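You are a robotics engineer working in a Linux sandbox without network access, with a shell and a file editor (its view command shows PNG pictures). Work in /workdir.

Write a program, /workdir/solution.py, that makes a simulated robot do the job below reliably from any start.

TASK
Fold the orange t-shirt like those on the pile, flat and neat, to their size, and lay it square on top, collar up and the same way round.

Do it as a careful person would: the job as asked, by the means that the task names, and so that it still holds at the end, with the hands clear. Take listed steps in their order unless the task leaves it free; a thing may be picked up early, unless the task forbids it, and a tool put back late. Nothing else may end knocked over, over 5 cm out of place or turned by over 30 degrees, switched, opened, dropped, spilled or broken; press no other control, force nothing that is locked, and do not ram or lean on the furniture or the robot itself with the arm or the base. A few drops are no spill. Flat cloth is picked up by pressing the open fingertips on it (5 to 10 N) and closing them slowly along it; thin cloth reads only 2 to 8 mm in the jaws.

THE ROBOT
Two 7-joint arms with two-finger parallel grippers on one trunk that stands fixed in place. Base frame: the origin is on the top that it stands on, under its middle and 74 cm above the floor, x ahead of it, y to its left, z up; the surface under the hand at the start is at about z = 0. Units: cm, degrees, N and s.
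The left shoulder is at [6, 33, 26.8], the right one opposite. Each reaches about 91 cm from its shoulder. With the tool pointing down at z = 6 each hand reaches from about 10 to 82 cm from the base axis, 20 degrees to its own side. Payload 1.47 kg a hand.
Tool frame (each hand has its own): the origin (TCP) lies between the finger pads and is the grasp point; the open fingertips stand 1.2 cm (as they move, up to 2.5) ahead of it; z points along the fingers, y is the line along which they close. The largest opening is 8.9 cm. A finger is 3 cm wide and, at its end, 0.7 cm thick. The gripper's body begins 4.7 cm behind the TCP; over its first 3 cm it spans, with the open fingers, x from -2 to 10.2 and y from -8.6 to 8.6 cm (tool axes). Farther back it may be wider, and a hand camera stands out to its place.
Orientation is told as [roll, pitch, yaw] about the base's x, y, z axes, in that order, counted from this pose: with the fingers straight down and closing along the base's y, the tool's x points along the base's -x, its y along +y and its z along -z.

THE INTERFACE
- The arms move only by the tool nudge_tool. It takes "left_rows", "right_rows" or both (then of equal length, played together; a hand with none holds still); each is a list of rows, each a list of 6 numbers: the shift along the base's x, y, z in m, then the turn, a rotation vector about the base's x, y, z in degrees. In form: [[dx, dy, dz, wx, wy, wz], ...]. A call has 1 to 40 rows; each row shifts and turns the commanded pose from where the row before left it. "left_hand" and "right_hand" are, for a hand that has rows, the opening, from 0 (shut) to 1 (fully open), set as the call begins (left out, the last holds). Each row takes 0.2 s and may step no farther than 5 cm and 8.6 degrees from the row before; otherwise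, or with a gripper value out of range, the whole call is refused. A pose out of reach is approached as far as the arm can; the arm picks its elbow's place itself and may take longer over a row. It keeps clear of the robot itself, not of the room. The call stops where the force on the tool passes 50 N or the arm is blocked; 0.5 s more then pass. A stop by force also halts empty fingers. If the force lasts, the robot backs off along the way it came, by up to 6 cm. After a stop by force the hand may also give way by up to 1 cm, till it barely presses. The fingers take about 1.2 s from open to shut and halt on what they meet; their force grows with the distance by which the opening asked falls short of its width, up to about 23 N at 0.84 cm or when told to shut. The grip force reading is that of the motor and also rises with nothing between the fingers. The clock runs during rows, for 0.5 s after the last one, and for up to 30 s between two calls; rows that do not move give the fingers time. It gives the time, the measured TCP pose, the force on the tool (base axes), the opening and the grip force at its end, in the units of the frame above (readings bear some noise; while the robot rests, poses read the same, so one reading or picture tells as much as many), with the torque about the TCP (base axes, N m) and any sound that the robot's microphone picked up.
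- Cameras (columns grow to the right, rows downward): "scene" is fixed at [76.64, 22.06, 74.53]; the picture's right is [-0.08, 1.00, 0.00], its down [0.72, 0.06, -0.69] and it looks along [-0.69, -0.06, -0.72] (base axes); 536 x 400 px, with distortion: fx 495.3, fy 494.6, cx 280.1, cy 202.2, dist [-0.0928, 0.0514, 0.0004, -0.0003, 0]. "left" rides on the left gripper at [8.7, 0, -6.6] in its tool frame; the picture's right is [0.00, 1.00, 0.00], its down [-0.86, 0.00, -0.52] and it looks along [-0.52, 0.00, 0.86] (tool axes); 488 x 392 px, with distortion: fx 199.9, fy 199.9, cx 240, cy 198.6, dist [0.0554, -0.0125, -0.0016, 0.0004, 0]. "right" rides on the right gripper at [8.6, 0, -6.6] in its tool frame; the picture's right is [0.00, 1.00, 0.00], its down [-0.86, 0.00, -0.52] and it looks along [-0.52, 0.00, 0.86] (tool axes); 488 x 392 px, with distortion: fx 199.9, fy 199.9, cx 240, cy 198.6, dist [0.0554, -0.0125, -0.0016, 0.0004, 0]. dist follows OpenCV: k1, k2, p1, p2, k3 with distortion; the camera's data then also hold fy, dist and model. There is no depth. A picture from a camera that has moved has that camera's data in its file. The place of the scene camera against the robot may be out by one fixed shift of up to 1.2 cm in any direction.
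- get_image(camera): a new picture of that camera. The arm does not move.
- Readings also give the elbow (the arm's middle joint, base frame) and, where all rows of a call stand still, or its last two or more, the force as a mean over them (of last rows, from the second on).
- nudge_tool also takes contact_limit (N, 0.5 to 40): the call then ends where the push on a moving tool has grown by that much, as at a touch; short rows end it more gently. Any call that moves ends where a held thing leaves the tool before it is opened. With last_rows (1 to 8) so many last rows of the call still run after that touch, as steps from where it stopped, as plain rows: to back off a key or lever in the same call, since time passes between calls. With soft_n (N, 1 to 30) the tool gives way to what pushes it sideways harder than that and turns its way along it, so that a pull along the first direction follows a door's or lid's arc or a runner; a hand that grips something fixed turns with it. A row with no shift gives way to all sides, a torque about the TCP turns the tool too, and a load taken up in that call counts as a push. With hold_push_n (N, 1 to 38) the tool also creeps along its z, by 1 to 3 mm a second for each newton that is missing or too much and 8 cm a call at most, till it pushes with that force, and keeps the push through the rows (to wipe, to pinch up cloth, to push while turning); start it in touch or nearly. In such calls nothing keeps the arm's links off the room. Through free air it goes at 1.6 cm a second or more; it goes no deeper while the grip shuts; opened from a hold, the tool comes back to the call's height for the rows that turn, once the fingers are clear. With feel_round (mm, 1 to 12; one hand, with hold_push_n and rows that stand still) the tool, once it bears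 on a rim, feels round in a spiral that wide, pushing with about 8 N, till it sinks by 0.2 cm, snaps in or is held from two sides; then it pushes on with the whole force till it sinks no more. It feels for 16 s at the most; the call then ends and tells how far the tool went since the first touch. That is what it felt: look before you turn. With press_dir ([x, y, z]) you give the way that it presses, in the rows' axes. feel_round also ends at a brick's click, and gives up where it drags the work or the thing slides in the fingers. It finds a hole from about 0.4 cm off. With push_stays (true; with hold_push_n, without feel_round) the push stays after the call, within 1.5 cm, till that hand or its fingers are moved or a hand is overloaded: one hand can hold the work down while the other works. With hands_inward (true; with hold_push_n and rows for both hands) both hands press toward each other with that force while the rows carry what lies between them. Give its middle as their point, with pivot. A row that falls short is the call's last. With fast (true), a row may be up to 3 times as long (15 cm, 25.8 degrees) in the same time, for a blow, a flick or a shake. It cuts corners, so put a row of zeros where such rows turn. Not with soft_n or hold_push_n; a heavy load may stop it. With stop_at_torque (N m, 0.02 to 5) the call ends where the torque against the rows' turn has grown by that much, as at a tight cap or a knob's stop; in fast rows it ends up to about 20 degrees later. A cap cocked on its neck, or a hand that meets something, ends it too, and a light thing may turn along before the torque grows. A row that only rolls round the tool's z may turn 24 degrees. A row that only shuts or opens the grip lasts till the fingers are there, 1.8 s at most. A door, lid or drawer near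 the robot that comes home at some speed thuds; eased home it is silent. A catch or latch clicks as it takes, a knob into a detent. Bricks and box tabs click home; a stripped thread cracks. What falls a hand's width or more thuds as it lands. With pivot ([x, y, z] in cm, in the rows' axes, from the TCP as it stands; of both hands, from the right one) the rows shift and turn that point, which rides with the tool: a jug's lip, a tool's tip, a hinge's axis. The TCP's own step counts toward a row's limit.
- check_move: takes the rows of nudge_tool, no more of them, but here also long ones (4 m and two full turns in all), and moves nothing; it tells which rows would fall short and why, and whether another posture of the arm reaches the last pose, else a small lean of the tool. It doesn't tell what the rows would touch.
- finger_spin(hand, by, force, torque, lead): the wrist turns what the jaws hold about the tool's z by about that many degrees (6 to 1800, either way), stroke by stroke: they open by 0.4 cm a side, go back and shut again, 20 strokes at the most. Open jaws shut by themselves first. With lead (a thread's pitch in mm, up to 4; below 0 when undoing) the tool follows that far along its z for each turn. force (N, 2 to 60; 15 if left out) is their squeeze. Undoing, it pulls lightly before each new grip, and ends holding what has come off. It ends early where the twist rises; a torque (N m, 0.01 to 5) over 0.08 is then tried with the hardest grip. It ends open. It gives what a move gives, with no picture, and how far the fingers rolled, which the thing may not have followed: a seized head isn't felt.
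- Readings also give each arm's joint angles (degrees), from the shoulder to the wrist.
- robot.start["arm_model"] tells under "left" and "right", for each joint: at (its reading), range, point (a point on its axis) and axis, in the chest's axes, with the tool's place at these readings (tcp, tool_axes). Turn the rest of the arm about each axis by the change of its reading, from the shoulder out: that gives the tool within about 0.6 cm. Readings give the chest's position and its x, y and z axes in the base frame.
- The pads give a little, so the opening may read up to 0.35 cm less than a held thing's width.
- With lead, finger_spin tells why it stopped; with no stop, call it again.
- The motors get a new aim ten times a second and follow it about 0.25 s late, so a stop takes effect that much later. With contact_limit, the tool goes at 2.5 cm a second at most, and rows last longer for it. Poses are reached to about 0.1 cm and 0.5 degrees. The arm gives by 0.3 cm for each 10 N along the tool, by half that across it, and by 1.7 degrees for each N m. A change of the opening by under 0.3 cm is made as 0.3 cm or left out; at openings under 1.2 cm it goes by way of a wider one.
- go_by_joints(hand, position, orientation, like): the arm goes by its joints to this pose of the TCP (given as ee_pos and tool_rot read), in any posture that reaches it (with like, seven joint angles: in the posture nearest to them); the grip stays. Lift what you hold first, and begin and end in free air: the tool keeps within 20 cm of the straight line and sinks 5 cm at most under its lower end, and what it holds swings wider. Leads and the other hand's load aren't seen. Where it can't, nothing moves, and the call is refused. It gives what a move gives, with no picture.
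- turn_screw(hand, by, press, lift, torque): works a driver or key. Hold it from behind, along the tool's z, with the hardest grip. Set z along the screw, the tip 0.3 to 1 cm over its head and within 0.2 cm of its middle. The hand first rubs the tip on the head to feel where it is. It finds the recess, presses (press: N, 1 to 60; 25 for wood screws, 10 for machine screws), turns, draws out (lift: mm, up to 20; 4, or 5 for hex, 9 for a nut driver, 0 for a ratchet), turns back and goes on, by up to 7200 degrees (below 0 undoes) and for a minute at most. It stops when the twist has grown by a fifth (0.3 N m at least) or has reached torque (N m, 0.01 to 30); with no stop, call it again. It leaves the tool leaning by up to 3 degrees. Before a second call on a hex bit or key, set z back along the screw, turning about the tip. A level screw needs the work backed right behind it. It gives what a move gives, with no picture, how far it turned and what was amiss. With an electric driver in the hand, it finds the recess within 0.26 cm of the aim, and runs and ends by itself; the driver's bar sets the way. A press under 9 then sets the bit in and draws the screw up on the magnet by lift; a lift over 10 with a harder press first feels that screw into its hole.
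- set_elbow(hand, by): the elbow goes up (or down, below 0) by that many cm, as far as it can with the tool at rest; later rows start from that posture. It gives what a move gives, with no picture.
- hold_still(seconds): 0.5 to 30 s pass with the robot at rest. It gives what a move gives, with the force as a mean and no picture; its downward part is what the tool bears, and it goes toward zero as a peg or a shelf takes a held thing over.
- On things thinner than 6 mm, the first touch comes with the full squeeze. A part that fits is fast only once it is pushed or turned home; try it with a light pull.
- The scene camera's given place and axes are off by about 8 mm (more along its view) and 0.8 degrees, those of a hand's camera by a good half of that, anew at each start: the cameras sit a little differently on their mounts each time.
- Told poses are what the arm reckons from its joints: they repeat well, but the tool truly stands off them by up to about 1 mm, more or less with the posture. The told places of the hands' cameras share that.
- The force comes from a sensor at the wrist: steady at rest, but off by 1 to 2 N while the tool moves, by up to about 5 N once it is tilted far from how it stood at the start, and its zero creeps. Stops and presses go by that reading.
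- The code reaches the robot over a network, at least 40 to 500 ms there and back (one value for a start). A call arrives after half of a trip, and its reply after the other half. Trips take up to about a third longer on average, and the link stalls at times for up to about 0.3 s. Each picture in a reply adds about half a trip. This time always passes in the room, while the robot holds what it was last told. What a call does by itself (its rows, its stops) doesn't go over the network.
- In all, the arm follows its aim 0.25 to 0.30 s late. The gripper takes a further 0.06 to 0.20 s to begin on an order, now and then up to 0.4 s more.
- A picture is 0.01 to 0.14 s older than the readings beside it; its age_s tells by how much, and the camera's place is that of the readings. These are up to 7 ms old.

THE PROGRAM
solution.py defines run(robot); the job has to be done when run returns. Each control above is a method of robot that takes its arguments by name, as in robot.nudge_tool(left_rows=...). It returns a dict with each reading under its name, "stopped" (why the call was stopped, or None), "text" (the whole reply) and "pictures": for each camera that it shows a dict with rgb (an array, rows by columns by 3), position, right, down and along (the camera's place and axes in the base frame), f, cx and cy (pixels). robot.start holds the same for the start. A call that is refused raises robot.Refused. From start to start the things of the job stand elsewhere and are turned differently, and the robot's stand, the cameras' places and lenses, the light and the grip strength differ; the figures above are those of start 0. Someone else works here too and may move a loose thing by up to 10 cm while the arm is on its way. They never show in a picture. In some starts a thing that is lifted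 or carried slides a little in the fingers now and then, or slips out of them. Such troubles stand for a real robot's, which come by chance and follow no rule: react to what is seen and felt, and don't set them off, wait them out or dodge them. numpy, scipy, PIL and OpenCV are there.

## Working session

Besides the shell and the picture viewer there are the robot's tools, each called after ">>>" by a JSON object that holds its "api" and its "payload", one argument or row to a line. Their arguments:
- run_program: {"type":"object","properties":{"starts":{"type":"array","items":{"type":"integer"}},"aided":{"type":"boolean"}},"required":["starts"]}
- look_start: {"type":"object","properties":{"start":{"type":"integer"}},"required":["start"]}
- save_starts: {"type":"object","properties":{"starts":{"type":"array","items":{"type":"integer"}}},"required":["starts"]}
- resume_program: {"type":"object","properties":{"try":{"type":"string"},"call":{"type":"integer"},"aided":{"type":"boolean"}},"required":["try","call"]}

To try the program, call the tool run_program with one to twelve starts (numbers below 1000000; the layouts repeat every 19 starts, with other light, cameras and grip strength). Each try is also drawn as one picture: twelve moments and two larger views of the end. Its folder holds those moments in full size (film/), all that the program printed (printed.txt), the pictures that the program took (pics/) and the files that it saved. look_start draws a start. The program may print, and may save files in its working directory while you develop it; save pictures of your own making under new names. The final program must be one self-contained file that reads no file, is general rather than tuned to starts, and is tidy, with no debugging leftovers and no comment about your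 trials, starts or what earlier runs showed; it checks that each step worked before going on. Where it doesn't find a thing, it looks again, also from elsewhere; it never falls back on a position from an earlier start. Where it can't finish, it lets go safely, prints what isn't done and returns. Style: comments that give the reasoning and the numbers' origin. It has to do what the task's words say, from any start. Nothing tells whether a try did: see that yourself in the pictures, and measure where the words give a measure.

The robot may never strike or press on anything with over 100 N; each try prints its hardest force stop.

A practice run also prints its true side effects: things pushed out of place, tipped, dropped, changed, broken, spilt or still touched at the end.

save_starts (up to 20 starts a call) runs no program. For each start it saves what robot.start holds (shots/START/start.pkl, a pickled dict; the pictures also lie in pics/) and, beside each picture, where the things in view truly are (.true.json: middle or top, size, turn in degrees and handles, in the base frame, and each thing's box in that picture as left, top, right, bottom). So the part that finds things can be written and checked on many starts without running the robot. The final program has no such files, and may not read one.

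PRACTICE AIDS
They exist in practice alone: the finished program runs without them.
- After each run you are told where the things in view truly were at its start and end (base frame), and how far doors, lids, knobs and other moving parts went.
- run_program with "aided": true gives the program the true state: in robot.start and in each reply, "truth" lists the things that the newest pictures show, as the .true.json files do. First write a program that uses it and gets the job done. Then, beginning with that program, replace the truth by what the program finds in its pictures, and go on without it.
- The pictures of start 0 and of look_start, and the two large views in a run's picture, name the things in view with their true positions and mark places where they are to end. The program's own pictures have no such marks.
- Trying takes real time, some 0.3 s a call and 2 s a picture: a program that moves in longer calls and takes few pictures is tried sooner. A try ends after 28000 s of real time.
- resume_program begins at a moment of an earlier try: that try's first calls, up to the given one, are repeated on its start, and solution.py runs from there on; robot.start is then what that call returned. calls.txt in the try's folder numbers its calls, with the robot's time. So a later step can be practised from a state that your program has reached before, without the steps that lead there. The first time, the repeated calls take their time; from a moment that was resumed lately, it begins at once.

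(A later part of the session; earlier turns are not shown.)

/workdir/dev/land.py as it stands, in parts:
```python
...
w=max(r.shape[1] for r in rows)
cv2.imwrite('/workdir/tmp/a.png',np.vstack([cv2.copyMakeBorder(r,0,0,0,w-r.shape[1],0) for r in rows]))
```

```bash
cd /workdir && sed -n 760,1062p solution.py
```

```text
            ways[hand] = [p, pose(p[:2] - 8 * frame.u + 6 * side * frame.v, 13, p[3])]
        self.arms.move(ways)

    def let_go(self):
        """Sets down whatever the hands hold, opens them and lifts them clear."""
        arms = self.arms
        with contextlib.suppress(Trouble, self.robot.Refused):
            ways = {}
            for hand in filter(arms.holds, HANDS):
                p = arms.at[hand]
                # 15 cm is half the pile's diagonal and the width of a finger.
                over_pile = np.linalg.norm(p[:2] - self.pile.frame.origin) < 15
                # Fingers that opened while they pressed would push the top ply into wrinkles.
                ways[hand] = [at_height(p, 2.6 + over_pile * self.pile.top)]
            if ways:
                arms.move(ways, step=2.0)
        with contextlib.suppress(Trouble, self.robot.Refused):
            arms.stay(HANDS, 1, 5.0)
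        with contextlib.suppress(Trouble, self.robot.Refused):
            if self.shirt and np.linalg.norm(arms.at["left"][:2] - arms.at["right"][:2]) < 20:
                self.part_hands()
            arms.move({hand: [arms.raised(hand, 13)] for hand in HANDS})

    # ------------------------------------------------------------ the sides

    def crease(self):
        """How far from the middle line the sides are folded. The pile's rim is rounded, so its
        outline reads a little under its width."""
        return (self.pile.width + 0.3) / 2

    def hands_for(self, side):
        """The hands that have work on this side: the left one its sleeve, the right one its hem."""
        shirt = self.shirt
        out = {"left": shirt.reach(side, 0.6 * shirt.length, shirt.length),
               "right": shirt.hem_corner(side)[1] * side}
        return [hand for hand in HANDS if out[hand] > self.crease() + TOLERANCE]

    def is_side_in(self, side):
        self.shirt = Shirt(self.look_at_shirt(), self.shirt.frame.angle)
        return not self.hands_for(side)

    def fold_side(self, side):
        """Lays one side (+1 or -1), with its sleeve, over the back."""
        shirt, opening, hands = self.shirt, 2.8, self.hands_for(side)
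        frame, yaw = shirt.frame, shirt.frame.angle - 360
        tip, lower = shirt.cuff(side)
        along = unit(heading(lower - tip))
        outward = side * np.array([along[1], -along[0]])
        toe = np.clip(np.degrees(np.arctan2(outward[0], side * outward[1])), -25, 25) * side
        # The jaws straddle the edge 2 cm from the corner, the outer one 0.4 cm off the cloth.
        inset = opening / 2 - 0.4
        spots = {"left": (tip + 2 * along - inset * outward, toe),
                 "right": (shirt.hem_corner(side) + [2, -side * inset], 0.0)}
        grips = {hand: pose(frame.at(*spots[hand][0]), 0, yaw + spots[hand][1]) for hand in HANDS}
        self.arms.move({"right": [at_height(grips["right"], 12)]}, opening)
        if "left" in hands:
            # To the far sleeve it goes by the middle of the shirt, round its own arm's foot.
            via = [pose(frame.at(16, 0), 12, yaw)] if side < 0 else []
            self.arms.move({"left": via + [at_height(grips["left"], 9)]}, opening)
        self.pinch({hand: grips[hand] for hand in hands}, shirt.outline, opening, 6, 0.8)
        ways = {}
        for hand in hands:
            (u, v), turn = spots[hand]
            # The inner fingers draw the whole shirt outward as they shut, by most of their travel.
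            # The hem gets less than that, so that it ends narrower and hides under the shoulders.
            line = side * (self.crease() + {"left": 2.0, "right": 0.9}[hand])
            end = pose(frame.at(u, 2 * line - v), 2.4, yaw - turn)
            # A flat arc leaves slack, so the flap never pulls at the shirt. The left hand leans
            # at its top, else its elbow backs toward the wall.
            height, lean = (0.62, 22 * frame.u) if hand == "left" else (0.75, (0, 0))
            ways[hand] = arc(self.arms.at[hand], end, height * abs(v - line), lean)
        self.carry(ways, 0.5)
        self.release(hands, -side * frame.v)

    # ------------------------------------------------------------ the half fold

    def take_corners(self, frame, spots, outline, opening, force, clear):
        """Pinches an edge that lies across frame.u near its two ends."""
        grips = {hand: corner_pose(frame, spots[hand], 0, apart=6) for hand in HANDS}
        self.arms.move({"right": [at_height(grips["right"], 14)]}, opening)
        beside = pose(frame.at(*spots["left"] + [0, 8]), 11, grips["left"][3])
        self.arms.move({"left": [beside]}, opening)
        self.pinch(grips, outline, opening, force, clear)

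    def is_halved(self):
        outline, frame = self.look_at_shirt(), self.shirt.frame
        if np.ptp(frame.local(outline.points)[:, 0]) < 1.5 * self.pile.length:
            self.expected = Frame(outline.centre, frame.angle)
            return True
        self.shirt = Shirt(outline, frame.angle)
        return False

    def fold_in_half(self):
        """Lays the hem on the shoulders, so that the pile's length is left above the fold."""
        shirt, frame, opening = self.shirt, self.shirt.frame, 2.8
        spots = {}
        for hand, side in zip(HANDS, (1, -1)):
            # The 3 cm wide fingers take all the layers of a corner, just inside its side edge.
            u, v = shirt.hem_corner(side)
            if side * v < HALF_SPAN - 1:
                raise Trouble("a side lies too far in")
            spots[hand] = np.array([u + opening / 2 - 0.4, side * max(side * v - 1.8, HALF_SPAN)])
        self.take_corners(frame, spots, shirt.outline, opening, 6, 1.2)
        # The fingers draw the shirt 1.9 cm toward them as they shut; the fold's round takes 1.3.
        line = shirt.length - self.pile.length - 1.9 - 1.3
        ways = {}
        for hand, (u, v) in spots.items():
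            # The hem is kept taut, and the fingers end pointing along it, so that it lands flat.
            v += np.sign(v) * 0.4
            start = corner_pose(frame, (u, v), 1.5)
            end = corner_pose(frame, (2 * line - u, v), 3.3, lean=40)
            ways[hand] = [start] + arc(start, end, 0.75 * (line - u), count=20)
        self.carry(ways, 0.5)
        self.release(HANDS, 0.5 * frame.u)
        self.part_hands()

    # ------------------------------------------------------------ turning it over

    def is_face_up(self):
        self.left_aside()
        self.look_at_packet("right")
        face_up = self.packet.outline.white_print()[1] > PRINT
        # Turning it over reverses the way that its collar points.
        collar = nearest_turn(self.packet.frame.angle, self.shirt.frame.angle + 180 * face_up, 90)
        self.expected = Frame(self.packet.frame.origin, collar)
        self.packet = Packet(self.packet.outline, collar)
        return face_up

    def turn_over(self):
        """Takes the packet by the corners of its fold and turns it over like a page."""
        packet, frame = self.packet, self.packet.frame
        spots = {}
        for hand, side in zip(HANDS, (1, -1)):
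            edge = packet.edge(side, 2 - packet.length / 2, 6 - packet.length / 2)
            v = side * max(edge - 2.3, HALF_SPAN)
            spots[hand] = np.array([packet.fold_at(v) + FOLD_INSET, v])
        self.take_corners(frame, spots, packet.outline, FOLD_OPENING, 8, 2.6)
        # The eight plies of a corner read 0.6 cm. With only the outer ones held, a side flap may
        # fall open; but the last tries are made with whatever the fingers have.
        thinnest = min(self.arms.reply[hand + "_width"] for hand in HANDS)
        if thinnest < 0.4 and self.poor_grips < TRIES - 2:
            self.poor_grips += 1
            raise Trouble("a pinch did not take all plies of the fold")
        middle = (spots["left"] + spots["right"]) / 2
        held = frame.moved(*middle)
        # It is to lie where the shirt lay, moved toward the pile but 30 cm from its middle.
        room = self.shirt.frame.local(self.pile.frame.origin)[1]
        goal = Frame(self.shirt.frame.at(23, min(room - 30, 14)), frame.angle)
        # It is first drawn back, then taken over its own far end. That end, some 8 cm of it, never
        # leaves the table: hanging free, the side flaps would swing open at the hem.
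        top = packet.length - 8
        stations = [(held, 0, 3.5), (held, -6, 7), (goal, -33, top - 2), (goal, -29, top - 1),
                    (goal, -22, top), (goal, -15, top), (goal, -9, top), (goal, -3, 6),
                    (goal, 0, 2.8)]
        self.expected = goal.moved(-packet.length / 2, 0)
        self.carry({hand: [corner_pose(f.moved(u, 0), spots[hand] - middle, z)
                           for f, u, z in stations] for hand in HANDS}, 0.0, step=2.0)
        self.release(HANDS, 0.3 * goal.u)
        self.part_hands()

    # ------------------------------------------------------------ onto the pile

    def is_on_pile(self):
        """Measures the pile anew: the shirt would have made it at least 2 cm higher."""
        self.right_aside()
        self.left_aside()
        pile = self.find_pile()
        if pile.top < self.pile.top + 1.2:
            self.pile = pile
        else:
            self.stack = pile
        return self.stack is not None

    def tow(self, way, step):
        """Draws the packet along, and keeps track of where it would lie if it were let go."""
        try:
            self.arms.move({"left": way}, step=step)
        finally:
            p = self.arms.at["left"]
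            self.expected = Frame(p[:2], p[3] + 90).moved(self.packet.length / 2, 0)
        if not self.arms.holds("left"):
            raise Trouble("the packet slipped out of the fingers")

    def packet_skew(self):
        """How far the shoulders of the drawn packet lie to the side of the left hand's track."""
        p = self.arms.at["left"]
        behind = Frame(p[:2], p[3] + 90)
        outline = self.shoot("left").outline_near(behind.at(drawbar(p[2]), 0), 1.0, 60)
        if outline is None:
            raise Trouble("the packet does not follow the hand")
        u, v = behind.local(outline.points[outline.seen]).T
        shoulders = v[u > u.max() - 5]
        return np.clip((shoulders.min() + shoulders.max()) / 2, -3.0, 3.0)

    def lay_on_pile(self):
        """Draws the packet by its fold round the pile, and up over the collars onto the top."""
        pile = self.pile
        # The right hand stays where it is, so its camera will show any shift of the pile.
        mark = pile.outline.white_print(self.shoot("right"), pile.top)[0]
        axle, course = self.draw_round_pile()
        skew = self.packet_skew()
        # Each cm at the shoulders, 16 cm behind the fingers, is 3.5 degrees. The cloth follows a
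        # turn of the hand only in part, so it gets half as much again, and a track to the side.
        twist = 1.5 * 3.5 * skew

        # It swings round to face the pile. Held lower, the fold's drooping corners would rub and
        # roll under; held much higher, the packet would sag into a pleat along its middle.
        last = nearest_turn(pile.frame.angle - 180, 0)
        swing = [towing_pose(axle, course + (last - course) * t, 9, twist * t)
                 for t in np.linspace(0, 1, 7)]
        self.tow(swing[1:], 2.0)
        shift = pile.outline.white_print(self.shoot("right"), pile.top)[0] - mark
        if np.linalg.norm(shift) > 1.2:
            self.tow(swing[-2::-1], 2.0)
            raise Trouble("the pile no longer stands where it was seen")

        # Held high, the packet hardly rubs on the top shirt, which would slide along. The fingers
        # point back along the packet, so that they bend no dent into it, and they end as far
        # inside the pile's edge as they hold the packet inside its fold.
        end = 1.3 - pile.length / 2
        # Each as (u, share of the track to the side, height over the pile, lean).
        stations = [(pile.length / 2 - 2, 1, 8.5, 15), (0, 1, 8.5, 30),
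                    (end + 3.4, 0.5, 4.5, 30), (end, 0.2, 2.2, 30)]
        way = [pose(pile.frame.at(u, -0.6 * v * skew), pile.top + z, last - 270 + twist,
                    lean * pile.frame.u) for u, v, z, lean in stations]
        self.tow(way, 1.6)
        self.release(["left"])

    def draw_round_pile(self):
        """Takes the packet by the middle of its fold to the pile's collar side.

        Returns where its axle then is, and its course.
        """
        self.look_at_packet("left")
        packet = self.packet
        course = nearest_turn(packet.frame.angle - 180, 80)
        grip = pose(packet.frame.at(packet.fold_at(0) + FOLD_INSET, 0), 0, course - 270)
        self.arms.move({"left": [at_height(grip, 8)]}, FOLD_OPENING)
        self.pinch({"left": grip}, packet.outline, FOLD_OPENING, 8, 2.6)
        # The hand keeps low, so that the packet stays flat, and rises at the end to see all of it.
        way = way_round(self.pile.frame, grip)
        heights = [5] * (len(way) - 2) + [7, 9]
        self.tow([at_height(grip, 2.5)] + [towing_pose(*w, z) for w, z in zip(way, heights)], 2.5)
        return way[-1]

    # ------------------------------------------------------------ the finish

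    def is_smooth(self):
        """The climb can leave a pleat along the middle, which draws the collar's ends together.

        A soft wave does not show in that way, so the shirt is smoothed at least once.
        """
        if self.stack is None:
            self.stack = self.find_pile()
        span = self.stack.outline.collar_span(Frame(self.stack.print_at, self.pile.frame.angle))
        # The ends of a flat collar droop a little on the pile, which takes up to 0.5 cm.
        return self.smoothed and span > self.collar - 1.0

    def smooth(self):
        """Sets the fingers astride the middle and spreads them, on the chest and on the collar.

        With half the push of a pinch they take up the slack, 3 cm at the most, and then slide.
        """
        arms, frame, top = self.arms, self.pile.frame, self.stack.top
        middle, self.stack = frame.local(self.stack.print_at)[1], None
        for u in (2.5, 6.5):
            p = pose(frame.at(u, middle), top - 0.5, nearest_turn(frame.angle, -90, 180))
            arms.move({"left": [at_height(p, top + 4), p]}, 3.6)
            arms.stay(["left"], 10, hold_push_n=4)
            arms.stay(["left"], 3, 7.4, hold_push_n=4)
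            self.release(["left"], opening=7.4)
        self.smoothed = True

    def flaws(self):
        """What is amiss with the shirt as it lies on the pile, by the task's measures."""
        pile, stack = self.pile, self.stack
        points = pile.frame.local(stack.outline.points)
        overhang = np.abs(points).max(0) - pile.size / 2
        shift = pile.frame.local(stack.print_at) - pile.frame.local(pile.print_at)
        # A shirt that is too large widens the pile's outline; too small a one showed on the table.
        misfit = np.maximum(np.ptp(points, axis=0) - pile.size, pile.size - self.packet.size).max()
        flaws = []
        if misfit > TOLERANCE:
            flaws.append(f"its size is {misfit:.1f} cm off that of the pile")
        if overhang.max() > TOLERANCE:
            flaws.append(f"it stands {overhang.max():.1f} cm out over the pile")
        if np.abs(shift).max() > TOLERANCE:
            flaws.append(f"its print is {np.abs(shift).max():.1f} cm off that of the pile")
        return flaws


def run(robot):
    job = Job(robot)
    steps = job.steps()
    for index, (_, done, work) in enumerate(steps):
        if not job.bring_about(done, work):
            job.let_go()
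            undone = ", ".join(name for name, _, _ in steps[index:])
            print(f"Not done: the shirt is not {undone}.")
            return
    flaws = job.flaws()
    print("Not done: the shirt is on the pile, but " + " and ".join(flaws) + "." if flaws
          else "The shirt lies folded on the pile.")
```

>>> {"api": "run_program", "payload": {
  "starts": [53430,398796,816575,97244,402354,956277,940139,213905,9384,664332,15978,298137],
  "aided": false
}}

```text
start 53430: the program ran to its end; ended at 301 s after 155 calls; force stops 0; side effects: none; picture: runs/061_start53430/film.png
truly, at the start (base frame, cm): orange t-shirt middle [30.4, 15.2, 0.2], its own corners (two of the hem, then the upper outer ends) [[55.8, 13.8, 0.2], [36.6, -9.4, 0.3], [7.9, 3.9, 0.3], [37.2, 39.4, 0.3]], the middle of its top edge [16.5, 26.7, 0.2], 100% lying open; folded orange t-shirt middle [63.5, 45.0, 5.1], turned 43.0 degrees; folded orange t-shirt middle [63.2, 45.7, 3.0], turned 44.0 degrees; folded orange t-shirt middle [63.2, 44.8, 1.0], turned 42.0 degrees
truly, at the end (base frame, cm): orange t-shirt middle [64.5, 44.0, 7.3], its own corners (two of the hem, then the upper outer ends) [[56.3, 47.3, 6.8], [62.9, 53.3, 6.7], [60.0, 42.9, 7.0], [64.9, 48.4, 7.2]], the middle of its top edge [57.3, 52.1, 6.3], 29% lying open; folded orange t-shirt middle [63.5, 45.0, 5.1], turned 43.0 degrees; folded orange t-shirt middle [63.2, 45.7, 3.0], turned 44.0 degrees; folded orange t-shirt middle [63.2, 44.8, 1.0], turned 42.0 degrees
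The shirt lies folded on the pile.

start 398796: the program ran to its end; ended at 281 s after 154 calls; force stops 0; side effects: none; picture: runs/061_start398796/film.png
truly, at the start (base frame, cm): orange t-shirt middle [33.1, 20.1, 0.2], its own corners (two of the hem, then the upper outer ends) [[58.2, 16.2, 0.2], [36.9, -5.1, 0.3], [9.7, 11.0, 0.3], [42.3, 43.5, 0.3]], the middle of its top edge [20.4, 32.8, 0.2], 100% lying open; folded orange t-shirt middle [61.8, 43.8, 5.1], turned 17.0 degrees; folded orange t-shirt middle [62.2, 44.2, 3.0], turned 18.0 degrees; folded orange t-shirt middle [61.9, 43.3, 1.0], turned 16.0 degrees; hard hat middle [46.6, 87.7, 7.0], turned 125.0 degrees
truly, at the end (base frame, cm): orange t-shirt middle [62.0, 43.2, 7.2], its own corners (two of the hem, then the upper outer ends) [[55.7, 50.4, 6.9], [63.3, 52.7, 6.9], [56.5, 44.3, 7.1], [65.3, 46.9, 7.4]], the middle of its top edge [59.2, 53.3, 6.2], 29% lying open; folded orange t-shirt middle [61.9, 43.8, 5.1], turned 17.0 degrees; folded orange t-shirt middle [62.2, 44.2, 3.0], turned 18.0 degrees; folded orange t-shirt middle [61.9, 43.3, 1.0], turned 16.0 degrees
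The shirt lies folded on the pile.

start 816575: the program ran to its end; ended at 275 s after 154 calls; force stops 0; side effects: none; picture: runs/061_start816575/film.png
truly, at the start (base frame, cm): orange t-shirt middle [33.0, 12.6, 0.2], its own corners (two of the hem, then the upper outer ends) [[58.2, 8.6, 0.2], [36.7, -12.5, 0.3], [9.5, 3.7, 0.3], [42.3, 36.0, 0.3]], the middle of its top edge [20.4, 25.5, 0.2], 100% lying open; folded orange t-shirt middle [65.0, 47.5, 5.1], turned 55.0 degrees; folded orange t-shirt middle [64.4, 47.7, 3.0], turned 56.0 degrees; folded orange t-shirt middle [64.6, 46.9, 1.0], turned 54.0 degrees
truly, at the end (base frame, cm): orange t-shirt middle [65.7, 46.8, 7.2], its own corners (two of the hem, then the upper outer ends) [[56.1, 47.1, 6.9], [61.7, 55.9, 6.8], [60.5, 45.6, 6.9], [65.6, 52.4, 7.5]], the middle of its top edge [57.4, 53.4, 6.2], 30% lying open; folded orange t-shirt middle [65.0, 47.5, 5.1], turned 55.0 degrees; folded orange t-shirt middle [64.4, 47.7, 3.0], turned 56.0 degrees; folded orange t-shirt middle [64.6, 46.9, 1.0], turned 54.0 degrees
The shirt lies folded on the pile.

start 97244: the program ran to its end; ended at 344 s after 186 calls; force stops 0; side effects: none; picture: runs/061_start97244/film.png
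truly, at the start (base frame, cm): orange t-shirt middle [30.4, 15.2, 0.2], its own corners (two of the hem, then the upper outer ends) [[55.8, 13.8, 0.2], [36.6, -9.4, 0.3], [7.9, 3.9, 0.3], [37.2, 39.4, 0.3]], the middle of its top edge [16.5, 26.7, 0.2], 100% lying open; folded orange t-shirt middle [63.5, 45.1, 5.1], turned 43.0 degrees; folded orange t-shirt middle [63.2, 45.7, 3.0], turned 44.0 degrees; folded orange t-shirt middle [63.2, 44.8, 1.0], turned 42.0 degrees; hard hat middle [46.6, 87.7, 7.0], turned 125.0 degrees
truly, at the end (base frame, cm): orange t-shirt middle [64.3, 44.4, 7.2], its own corners (two of the hem, then the upper outer ends) [[55.0, 46.6, 6.6], [62.6, 54.1, 6.6], [59.0, 42.9, 7.1], [65.5, 48.5, 7.9]], the middle of its top edge [56.8, 52.4, 6.2], 30% lying open; folded orange t-shirt middle [63.5, 45.1, 5.1], turned 43.0 degrees; folded orange t-shirt middle [63.2, 45.7, 3.0], turned 44.0 degrees; folded orange t-shirt middle [63.2, 44.8, 1.0], turned 42.0 degrees
Trouble: a pinch did not take all plies of the fold.
Trouble: a pinch did not take all plies of the fold.
The shirt lies folded on the pile.

start 402354: the program ran to its end; ended at 275 s after 154 calls; force stops 0; side effects: none; picture: runs/061_start402354/film.png
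truly, at the start (base frame, cm): orange t-shirt middle [33.6, 15.4, 0.2], its own corners (two of the hem, then the upper outer ends) [[58.9, 13.8, 0.2], [39.6, -9.3, 0.3], [11.0, 4.3, 0.3], [40.7, 39.6, 0.3]], the middle of its top edge [19.8, 27.0, 0.2], 100% lying open; folded orange t-shirt middle [63.7, 42.6, 5.1], turned 26.0 degrees; folded orange t-shirt middle [63.8, 43.0, 3.0], turned 27.0 degrees; folded orange t-shirt middle [63.6, 42.2, 1.0], turned 25.0 degrees
truly, at the end (base frame, cm): orange t-shirt middle [63.9, 41.3, 7.3], its own corners (two of the hem, then the upper outer ends) [[57.0, 45.2, 6.8], [63.6, 49.8, 6.7], [58.9, 43.1, 7.1], [65.4, 46.5, 7.4]], the middle of its top edge [58.2, 50.9, 6.2], 30% lying open; folded orange t-shirt middle [63.7, 42.6, 5.1], turned 26.0 degrees; folded orange t-shirt middle [63.8, 43.0, 3.0], turned 27.0 degrees; folded orange t-shirt middle [63.6, 42.2, 1.0], turned 25.0 degrees
The shirt lies folded on the pile.

start 956277: the program ran to its end; ended at 331 s after 152 calls; force stops 0; side effects: none; picture: runs/061_start956277/film.png
truly, at the start (base frame, cm): orange t-shirt middle [31.2, 16.9, 0.2], its own corners (two of the hem, then the upper outer ends) [[56.6, 17.7, 0.2], [39.6, -7.1, 0.3], [9.9, 3.6, 0.3], [35.9, 41.6, 0.3]], the middle of its top edge [16.4, 27.1, 0.2], 100% lying open; folded orange t-shirt middle [63.0, 44.6, 5.1], turned 65.0 degrees; folded orange t-shirt middle [62.4, 44.7, 3.0], turned 66.0 degrees; folded orange t-shirt middle [62.7, 43.9, 1.0], turned 64.0 degrees; hard hat middle [46.7, 87.7, 7.0], turned 125.0 degrees
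truly, at the end (base frame, cm): orange t-shirt middle [64.6, 44.3, 7.3], its own corners (two of the hem, then the upper outer ends) [[55.2, 44.9, 6.8], [58.7, 51.5, 6.6], [60.4, 43.0, 7.0], [64.0, 48.0, 7.9]], the middle of its top edge [55.1, 48.5, 6.3], 29% lying open; folded orange t-shirt middle [63.0, 44.6, 5.1], turned 65.0 degrees; folded orange t-shirt middle [62.4, 44.7, 3.0], turned 66.0 degrees; folded orange t-shirt middle [62.7, 43.9, 1.0], turned 64.0 degrees
The shirt lies folded on the pile.

start 940139: the program ran to its end; ended at 287 s after 155 calls; force stops 0; side effects: none; picture: runs/061_start940139/film.png
truly, at the start (base frame, cm): orange t-shirt middle [30.0, 16.0, 0.2], its own corners (two of the hem, then the upper outer ends) [[55.3, 13.5, 0.2], [35.2, -8.9, 0.3], [7.1, 5.6, 0.3], [37.8, 39.8, 0.3]], the middle of its top edge [16.6, 28.0, 0.2], 100% lying open; folded orange t-shirt middle [65.9, 45.1, 5.1], turned 34.0 degrees; folded orange t-shirt middle [65.8, 45.6, 3.0], turned 35.0 degrees; folded orange t-shirt middle [65.8, 44.8, 1.0], turned 33.0 degrees
truly, at the end (base frame, cm): orange t-shirt middle [66.4, 44.4, 7.1], its own corners (two of the hem, then the upper outer ends) [[58.2, 48.6, 7.0], [66.1, 54.7, 6.8], [63.9, 44.2, 6.6], [68.2, 48.1, 7.9]], the middle of its top edge [60.5, 53.3, 6.2], 31% lying open; folded orange t-shirt middle [65.9, 45.1, 5.1], turned 34.0 degrees; folded orange t-shirt middle [65.8, 45.6, 3.0], turned 35.0 degrees; folded orange t-shirt middle [65.8, 44.8, 1.0], turned 33.0 degrees
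The shirt lies folded on the pile.

start 213905: the program ran to its end; ended at 273 s after 154 calls; force stops 0; side effects: none; picture: runs/061_start213905/film.png
truly, at the start (base frame, cm): orange t-shirt middle [33.3, 15.7, 0.2], its own corners (two of the hem, then the upper outer ends) [[58.6, 13.3, 0.2], [38.5, -9.1, 0.3], [10.4, 5.4, 0.3], [41.1, 39.6, 0.3]], the middle of its top edge [19.9, 27.8, 0.2], 100% lying open; folded orange t-shirt middle [68.1, 40.9, 5.1], turned 26.0 degrees; folded orange t-shirt middle [68.3, 41.4, 3.0], turned 27.0 degrees; folded orange t-shirt middle [68.1, 40.6, 1.0], turned 25.0 degrees; hard hat middle [46.6, 87.7, 7.0], turned 125.0 degrees
truly, at the end (base frame, cm): orange t-shirt middle [68.7, 40.5, 7.2], its own corners (two of the hem, then the upper outer ends) [[61.1, 47.0, 6.9], [68.8, 50.2, 6.9], [63.9, 41.3, 7.0], [71.9, 45.0, 7.4]], the middle of its top edge [64.4, 49.6, 6.3], 28% lying open; folded orange t-shirt middle [68.2, 40.9, 5.1], turned 26.0 degrees; folded orange t-shirt middle [68.3, 41.4, 3.0], turned 27.0 degrees; folded orange t-shirt middle [68.1, 40.6, 1.0], turned 25.0 degrees
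The shirt lies folded on the pile.

start 9384: the program ran to its end; ended at 319 s after 153 calls; force stops 0; side effects: none; picture: runs/061_start9384/film.png
truly, at the start (base frame, cm): orange t-shirt middle [30.7, 16.1, 0.2], its own corners (two of the hem, then the upper outer ends) [[56.1, 15.1, 0.2], [37.3, -8.4, 0.3], [8.5, 4.5, 0.3], [37.2, 40.4, 0.3]], the middle of its top edge [16.7, 27.4, 0.2], 100% lying open; folded orange t-shirt middle [60.5, 44.2, 5.1], turned 53.0 degrees; folded orange t-shirt middle [60.0, 44.5, 3.0], turned 54.0 degrees; folded orange t-shirt middle [60.1, 43.7, 1.0], turned 52.0 degrees; hard hat middle [46.6, 87.7, 7.0], turned 125.0 degrees
truly, at the end (base frame, cm): orange t-shirt middle [61.4, 44.0, 7.2], its own corners (two of the hem, then the upper outer ends) [[51.4, 46.2, 6.9], [56.9, 52.7, 6.9], [56.3, 42.2, 7.1], [62.0, 48.9, 7.4]], the middle of its top edge [53.6, 50.3, 6.4], 28% lying open; folded orange t-shirt middle [60.6, 44.2, 5.1], turned 53.0 degrees; folded orange t-shirt middle [60.0, 44.5, 3.0], turned 54.0 degrees; folded orange t-shirt middle [60.1, 43.7, 1.0], turned 52.0 degrees
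The shirt lies folded on the pile.

start 664332: the program ran to its end; ended at 307 s after 153 calls; force stops 0; side effects: none; picture: runs/061_start664332/film.png
truly, at the start (base frame, cm): orange t-shirt middle [34.7, 16.0, 0.2], its own corners (two of the hem, then the upper outer ends) [[59.4, 10.1, 0.2], [36.4, -9.4, 0.3], [10.6, 8.9, 0.3], [45.7, 38.6, 0.3]], the middle of its top edge [23.1, 29.8, 0.2], 100% lying open; folded orange t-shirt middle [63.7, 44.5, 5.1], turned 62.0 degrees; folded orange t-shirt middle [63.1, 44.6, 3.0], turned 63.0 degrees; folded orange t-shirt middle [63.4, 43.9, 1.0], turned 60.0 degrees; hard hat middle [46.6, 87.7, 7.0], turned 125.0 degrees
truly, at the end (base frame, cm): orange t-shirt middle [64.6, 44.4, 7.2], its own corners (two of the hem, then the upper outer ends) [[54.8, 45.2, 6.9], [58.8, 51.9, 6.8], [60.1, 41.4, 7.1], [65.0, 49.5, 7.5]], the middle of its top edge [55.7, 49.5, 6.3], 29% lying open; folded orange t-shirt middle [63.7, 44.5, 5.1], turned 62.0 degrees; folded orange t-shirt middle [63.1, 44.6, 3.0], turned 63.0 degrees; folded orange t-shirt middle [63.4, 43.9, 1.0], turned 60.0 degrees
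The shirt lies folded on the pile.

start 15978: the program ran to its end; ended at 264 s after 155 calls; force stops 0; side effects: none; picture: runs/061_start15978/film.png
truly, at the start (base frame, cm): orange t-shirt middle [30.6, 14.5, 0.2], its own corners (two of the hem, then the upper outer ends) [[55.9, 11.7, 0.2], [35.5, -10.5, 0.3], [7.6, 4.4, 0.3], [38.8, 38.3, 0.3]], the middle of its top edge [17.4, 26.7, 0.2], 100% lying open; folded orange t-shirt middle [64.7, 46.8, 5.1], turned 38.0 degrees; folded orange t-shirt middle [64.6, 47.4, 3.0], turned 39.0 degrees; folded orange t-shirt middle [64.6, 46.5, 1.0], turned 36.0 degrees
truly, at the end (base frame, cm): orange t-shirt middle [65.4, 45.5, 7.3], its own corners (two of the hem, then the upper outer ends) [[56.4, 49.1, 7.1], [62.0, 55.2, 6.9], [62.5, 43.7, 7.3], [68.1, 48.8, 7.5]], the middle of its top edge [59.7, 54.0, 6.4], 29% lying open; folded orange t-shirt middle [64.8, 46.8, 5.1], turned 38.0 degrees; folded orange t-shirt middle [64.6, 47.4, 3.0], turned 39.0 degrees; folded orange t-shirt middle [64.6, 46.5, 1.0], turned 36.0 degrees
The shirt lies folded on the pile.

start 298137: the program ran to its end; ended at 269 s after 157 calls; force stops 0; side effects: none; picture: runs/061_start298137/film.png
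truly, at the start (base frame, cm): orange t-shirt middle [34.3, 15.1, 0.2], its own corners (two of the hem, then the upper outer ends) [[59.2, 10.4, 0.2], [37.2, -10.1, 0.3], [10.5, 6.8, 0.3], [44.2, 38.2, 0.3]], the middle of its top edge [22.0, 28.3, 0.2], 100% lying open; folded orange t-shirt middle [65.7, 46.2, 5.1], turned 35.0 degrees; folded orange t-shirt middle [65.6, 46.7, 3.0], turned 37.0 degrees; folded orange t-shirt middle [65.5, 45.9, 1.0], turned 34.0 degrees
truly, at the end (base frame, cm): orange t-shirt middle [65.9, 45.7, 7.2], its own corners (two of the hem, then the upper outer ends) [[58.2, 49.8, 6.9], [64.7, 53.6, 6.8], [60.7, 46.6, 7.0], [67.3, 49.7, 7.4]], the middle of its top edge [59.6, 54.7, 6.1], 30% lying open; folded orange t-shirt middle [65.7, 46.2, 5.1], turned 35.0 degrees; folded orange t-shirt middle [65.6, 46.7, 3.0], turned 37.0 degrees; folded orange t-shirt middle [65.5, 45.9, 1.0], turned 34.0 degrees
The shirt lies folded on the pile.
```

```bash
cd /workdir && cmp solution.py final_059.py && echo same && ls runs | tail -15 && cat dev/fin.py && python dev/fin.py tmp/b.png 061
```

```text
same
060_start256
060_start257
060_start258
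061_start15978
061_start213905
061_start298137
061_start398796
061_start402354
061_start53430
061_start664332
061_start816575
061_start9384
061_start940139
061_start956277
061_start97244
# fin.py out.png RUNNO... : the last picture of each try from above, in the pile's frame, with the pile's true box
import sys,glob,json,os,numpy as np,cv2
src=open('/workdir/solution.py').read(); exec(src)
def shot(f):
    P=json.load(open(f[:-4]+'.json')); P['rgb']=cv2.cvtColor(cv2.imread(f),cv2.COLOR_BGR2RGB)
    return Shot('left',P,{'left':np.zeros(6)})
def pile(fs):
    os_=[max((o for o in shot(f).outlines(6.0) if 200<o.area<800),key=lambda o:o.white_print()[1]) for f in fs]
    return Pile(os_)
ims=[]
for n in sys.argv[2:]:
  for d in sorted(glob.glob(f'/workdir/runs/{n}_start*'),key=lambda s:int(s.split('start')[1])):
    fs=sorted(glob.glob(d+'/pics/*_left.png')); name=d.split('start')[1]
    try: p=pile(fs[5:7]); s=pile(fs[-2:])
    except Exception as e: print(name,'no measure',e); continue
    G=p.frame; pts=G.local(s.outline.points); g=np.arange(-14,14,0.1)
    im=np.ascontiguousarray(np.clip(s.outline.shot.from_above(G,-g,g,s.top-1),0,255).astype(np.uint8))
    cv2.rectangle(im,(140-90,140-100),(140+90,140+100),(0,255,255),1)
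    cv2.putText(im,f'{name} L{int(name)%19}',(4,14),0,0.5,(0,255,0),1); ims.append(im)
    print(name.rjust(7),'u %.1f %.1f v %.1f %.1f'%(pts[:,0].min(),pts[:,0].max(),pts[:,1].min(),pts[:,1].max()),'turn %.0f'%(nearest_turn(s.frame.angle,G.angle,90)-G.angle),'print',np.round(G.local(s.print_at)-G.local(p.print_at),1),'height %.1f'%(s.top-p.top),'collar %.1f'%s.outline.collar_span(Frame(s.print_at,G.angle)),'fill %.2f'%(s.outline.area/s.size.prod()),'left pics',len(fs))
while len(ims)%6: ims.append(ims[0]*0)
cv2.imwrite(sys.argv[1],cv2.cvtColor(np.vstack([np.hstack(ims[i:i+6]) for i in range(0,len(ims),6)]),cv2.COLOR_RGB2BGR))
   9384 u -10.2 10.5 v -8.5 9.5 turn -1 print [0.5 0.3] height 2.3 collar 9.8 fill 0.89 left pics 23
  15978 u -10.2 10.0 v -9.7 8.4 turn 2 print [ 0.2 -0.2] height 2.9 collar 9.6 fill 0.89 left pics 23
  53430 u -10.5 10.2 v -9.0 9.1 turn -2 print [ 1.1 -0.4] height 2.7 collar 9.6 fill 0.90 left pics 23
  97244 u -10.1 10.7 v -9.1 9.0 turn -1 print [ 1.3 -0.1] height 2.6 collar 9.4 fill 0.89 left pics 25
 213905 u -10.1 10.8 v -8.6 9.4 turn -2 print [ 0.8 -0.3] height 2.7 collar 9.7 fill 0.89 left pics 23
 298137 u -10.0 11.0 v -9.3 9.1 turn -2 print [ 2.  -0.3] height 2.7 collar 9.4 fill 0.91 left pics 23
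 398796 u -9.9 10.8 v -8.8 8.8 turn -1 print [ 1.2 -0.1] height 2.4 collar 9.8 fill 0.90 left pics 23
 402354 u -10.9 10.8 v -10.3 8.7 turn 4 print [ 1.7 -0.7] height 2.4 collar 9.5 fill 0.91 left pics 23
 664332 u -10.2 10.5 v -8.5 9.2 turn -2 print [0.8 0. ] height 2.2 collar 9.8 fill 0.92 left pics 23
 816575 u -10.4 10.6 v -9.3 9.6 turn -3 print [ 1.  -0.1] height 2.2 collar 9.6 fill 0.88 left pics 23
 940139 u -10.3 10.8 v -9.4 9.2 turn -1 print [ 0.9 -0.5] height 2.3 collar 9.5 fill 0.92 left pics 23
 956277 u -10.6 9.5 v -8.8 9.7 turn -3 print [ 0.3 -0.3] height 2.7 collar 9.6 fill 0.88 left pics 23
```

View /workdir/tmp/b.png

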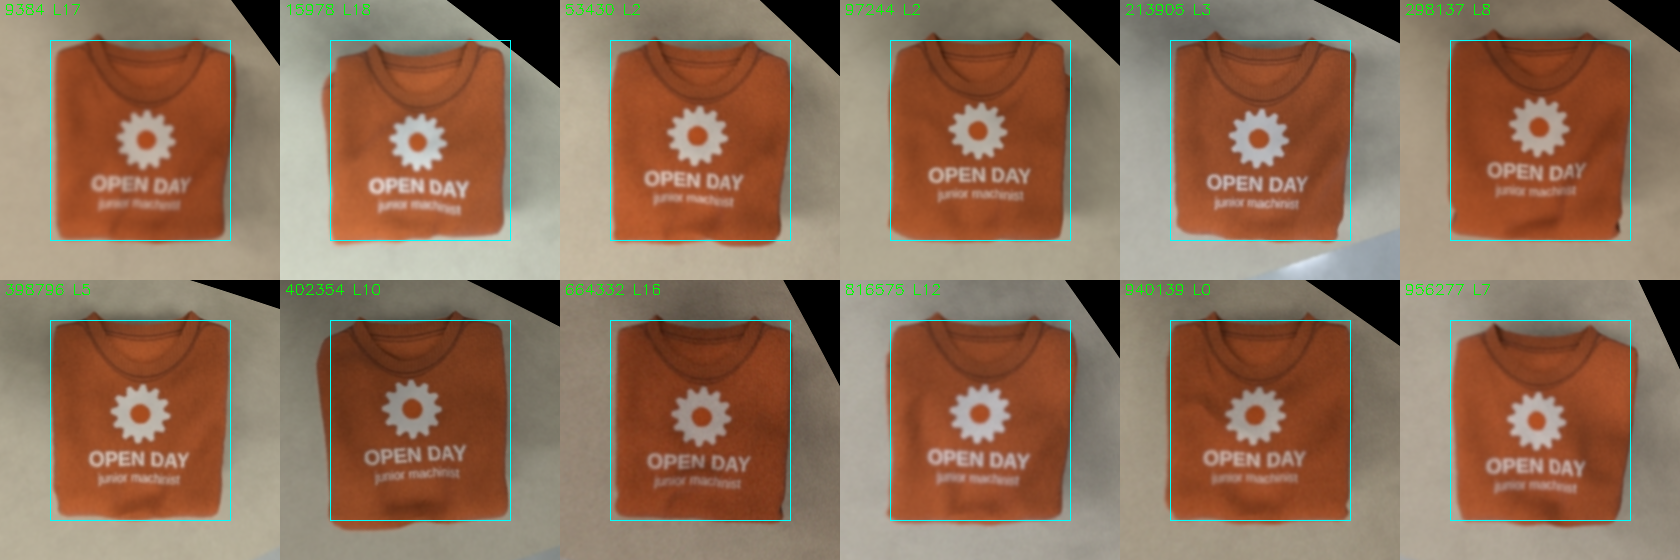

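View /workdir/runs/061_start402354/film.png

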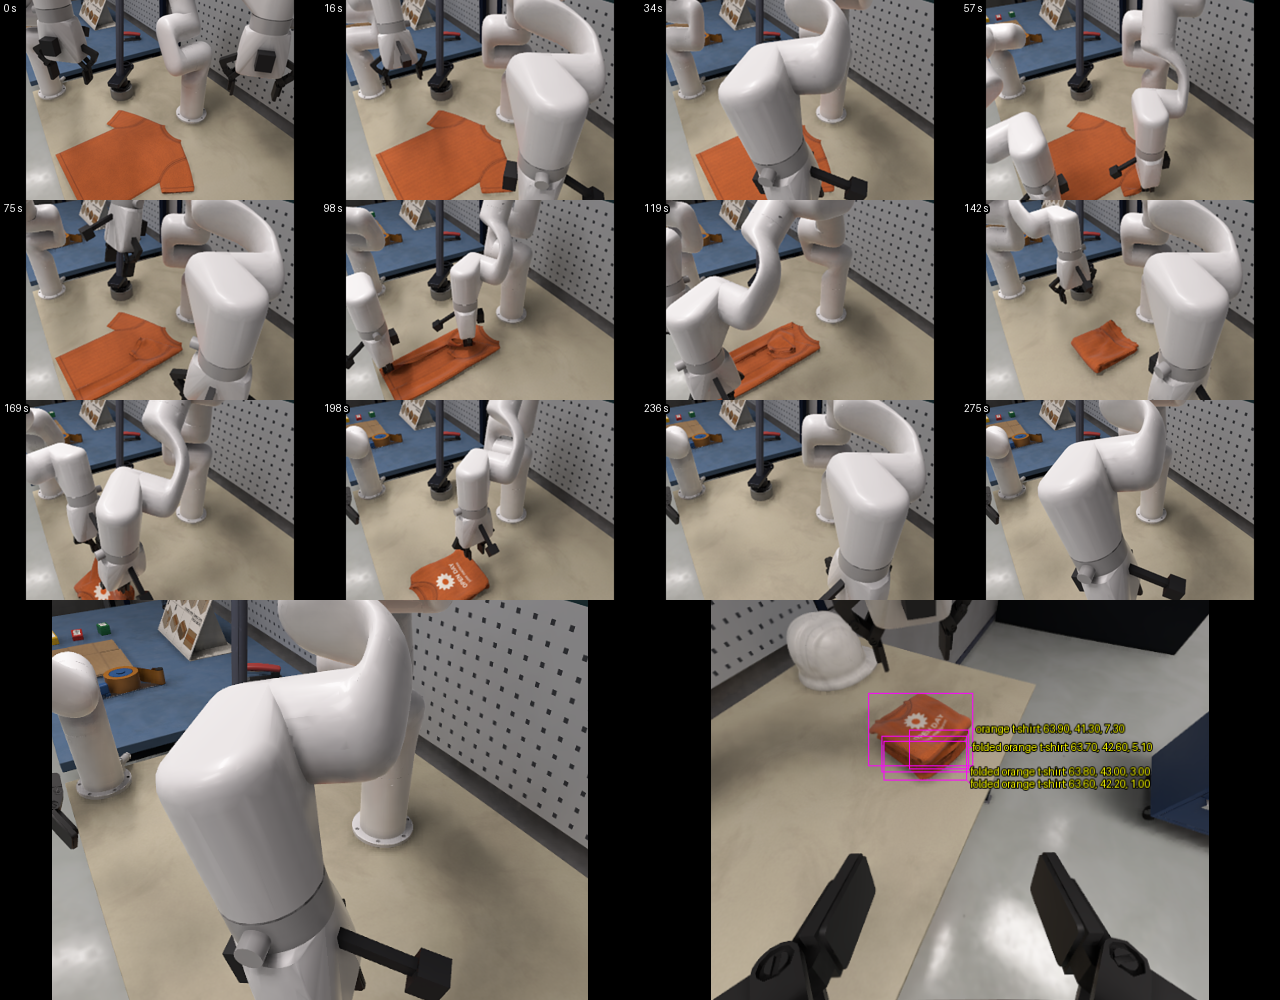

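```bash
cd /workdir && ls runs/061_start402354 runs/061_start402354/film && python - <<'E'
import glob,cv2,numpy as np,json
src=open('/workdir/solution.py').read(); exec(src)
ims=[]
for d in sorted(glob.glob('runs/061_start*'),key=lambda s:int(s.split('start')[1])):
    f=sorted(glob.glob(d+'/pics/*_left.png'))[-2]
    im=cv2.imread(f); r=im[...,2].astype(float); g=im[...,1].astype(float)
    m=((r-g)>0.19*(r+g+10))&(r>60)
    n,l,st,c=cv2.connectedComponentsWithStats(m.astype(np.uint8)); k=1+np.argmax(st[1:,4]); x,y=c[k]
    crop=cv2.getRectSubPix(im,(170,170),(float(x),float(y))); crop=cv2.resize(crop,None,fx=2.3,fy=2.3,interpolation=cv2.INTER_CUBIC)
    cv2.putText(crop,d.split('start')[1],(4,16),0,0.6,(0,255,0),1); ims.append(crop)
cv2.imwrite('tmp/a.png',np.vstack([np.hstack(ims[i:i+4]) for i in range(0,12,4)]))
E
```

```text
runs/061_start402354:
calls.txt
film
film.png
pics
printed.txt
solution.py

runs/061_start402354/film:
00_0s.png
01_16s.png
02_34s.png
03_57s.png
04_75s.png
05_98s.png
06_119s.png
07_142s.png
08_169s.png
09_198s.png
10_236s.png
11_275s.png
```

View /workdir/tmp/a.png

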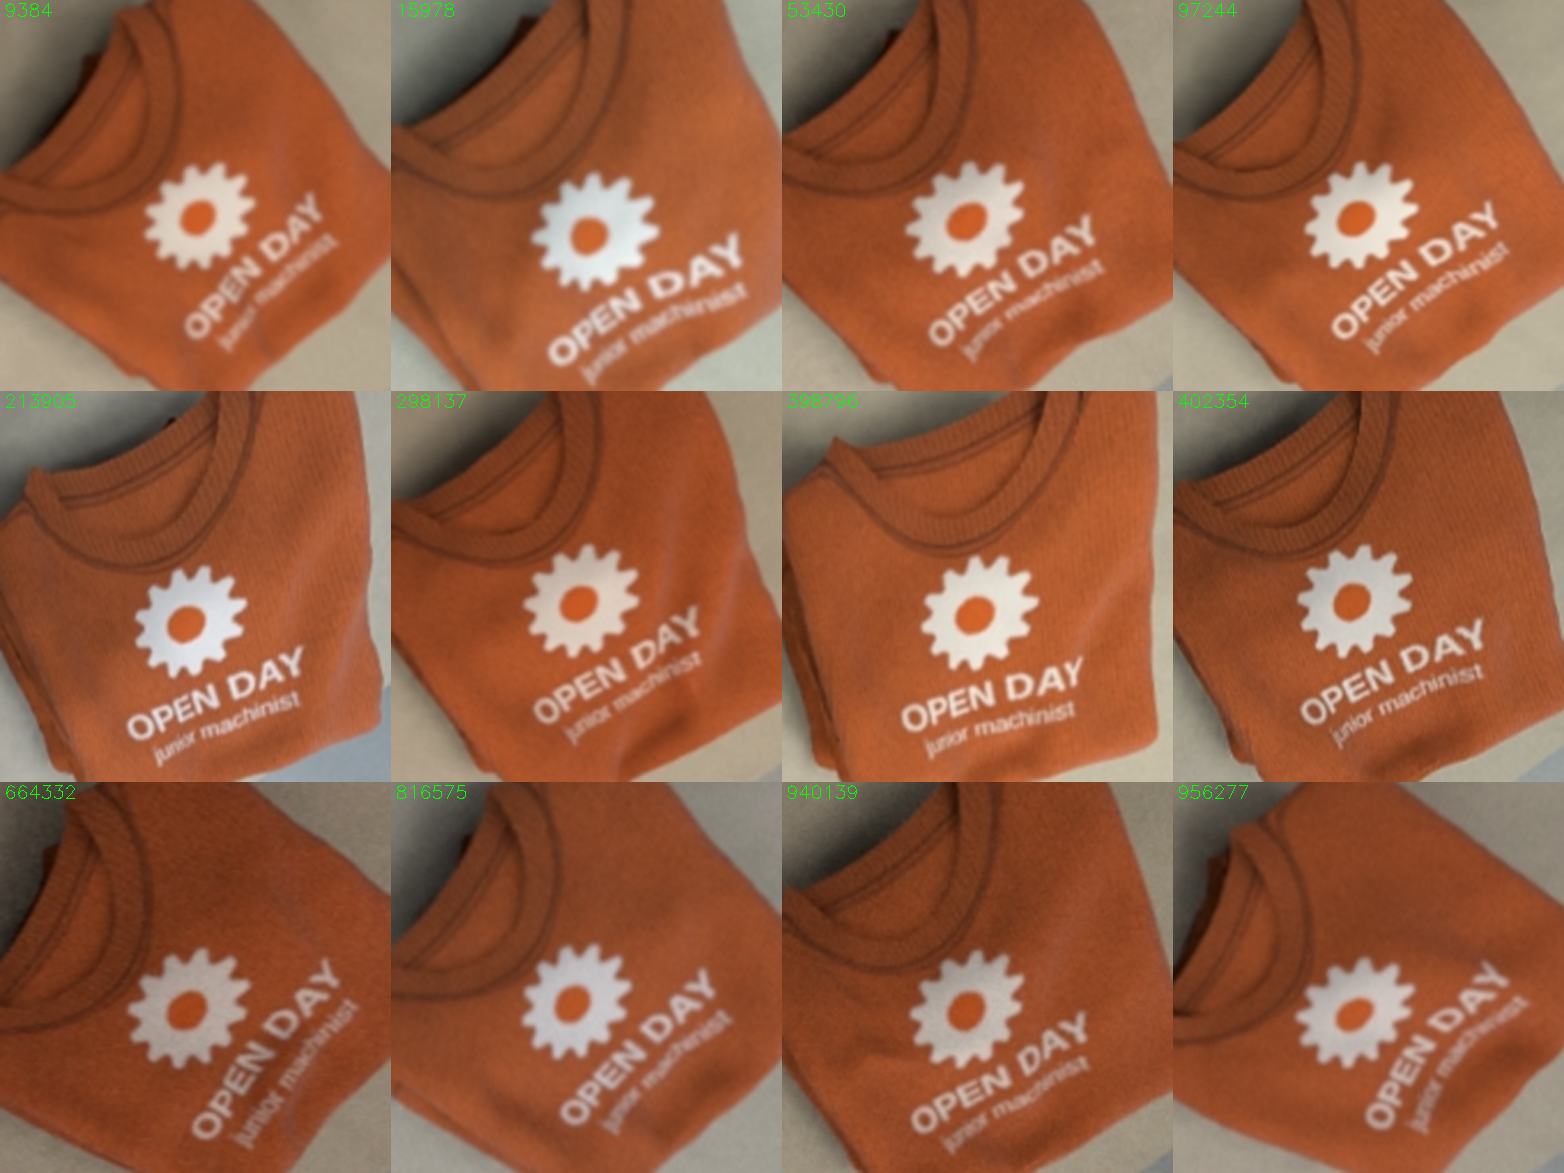

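```bash
cd /workdir && python - <<'E'
import glob,cv2,numpy as np
ims=[]
for d in sorted(glob.glob('runs/061_start*'),key=lambda s:int(s.split('start')[1])):
    im=cv2.imread(d+'/film.png')[600:,640:]
    r=im[...,2].astype(float); g=im[...,1].astype(float); b=im[...,0].astype(float)
    m=((r-g)>0.19*(r+g+10))&(r>60)&(g>0.9*b)
    m=cv2.morphologyEx(m.astype(np.uint8),cv2.MORPH_CLOSE,np.ones((7,7)))
    n,l,st,c=cv2.connectedComponentsWithStats(m); k=1+np.argmax(st[1:,4]); x,y=c[k]
    crop=cv2.getRectSubPix(im,(140,120),(float(x),float(y))); crop=cv2.resize(crop,None,fx=2.8,fy=2.8,interpolation=cv2.INTER_CUBIC)
    cv2.putText(crop,d.split('start')[1],(4,16),0,0.6,(0,255,0),1); ims.append(crop)
cv2.imwrite('tmp/a.png',np.vstack([np.hstack(ims[i:i+4]) for i in range(0,12,4)]))
E
for d in runs/061_start*; do cmp $d/solution.py solution.py; done
```

```text
(no output)
```

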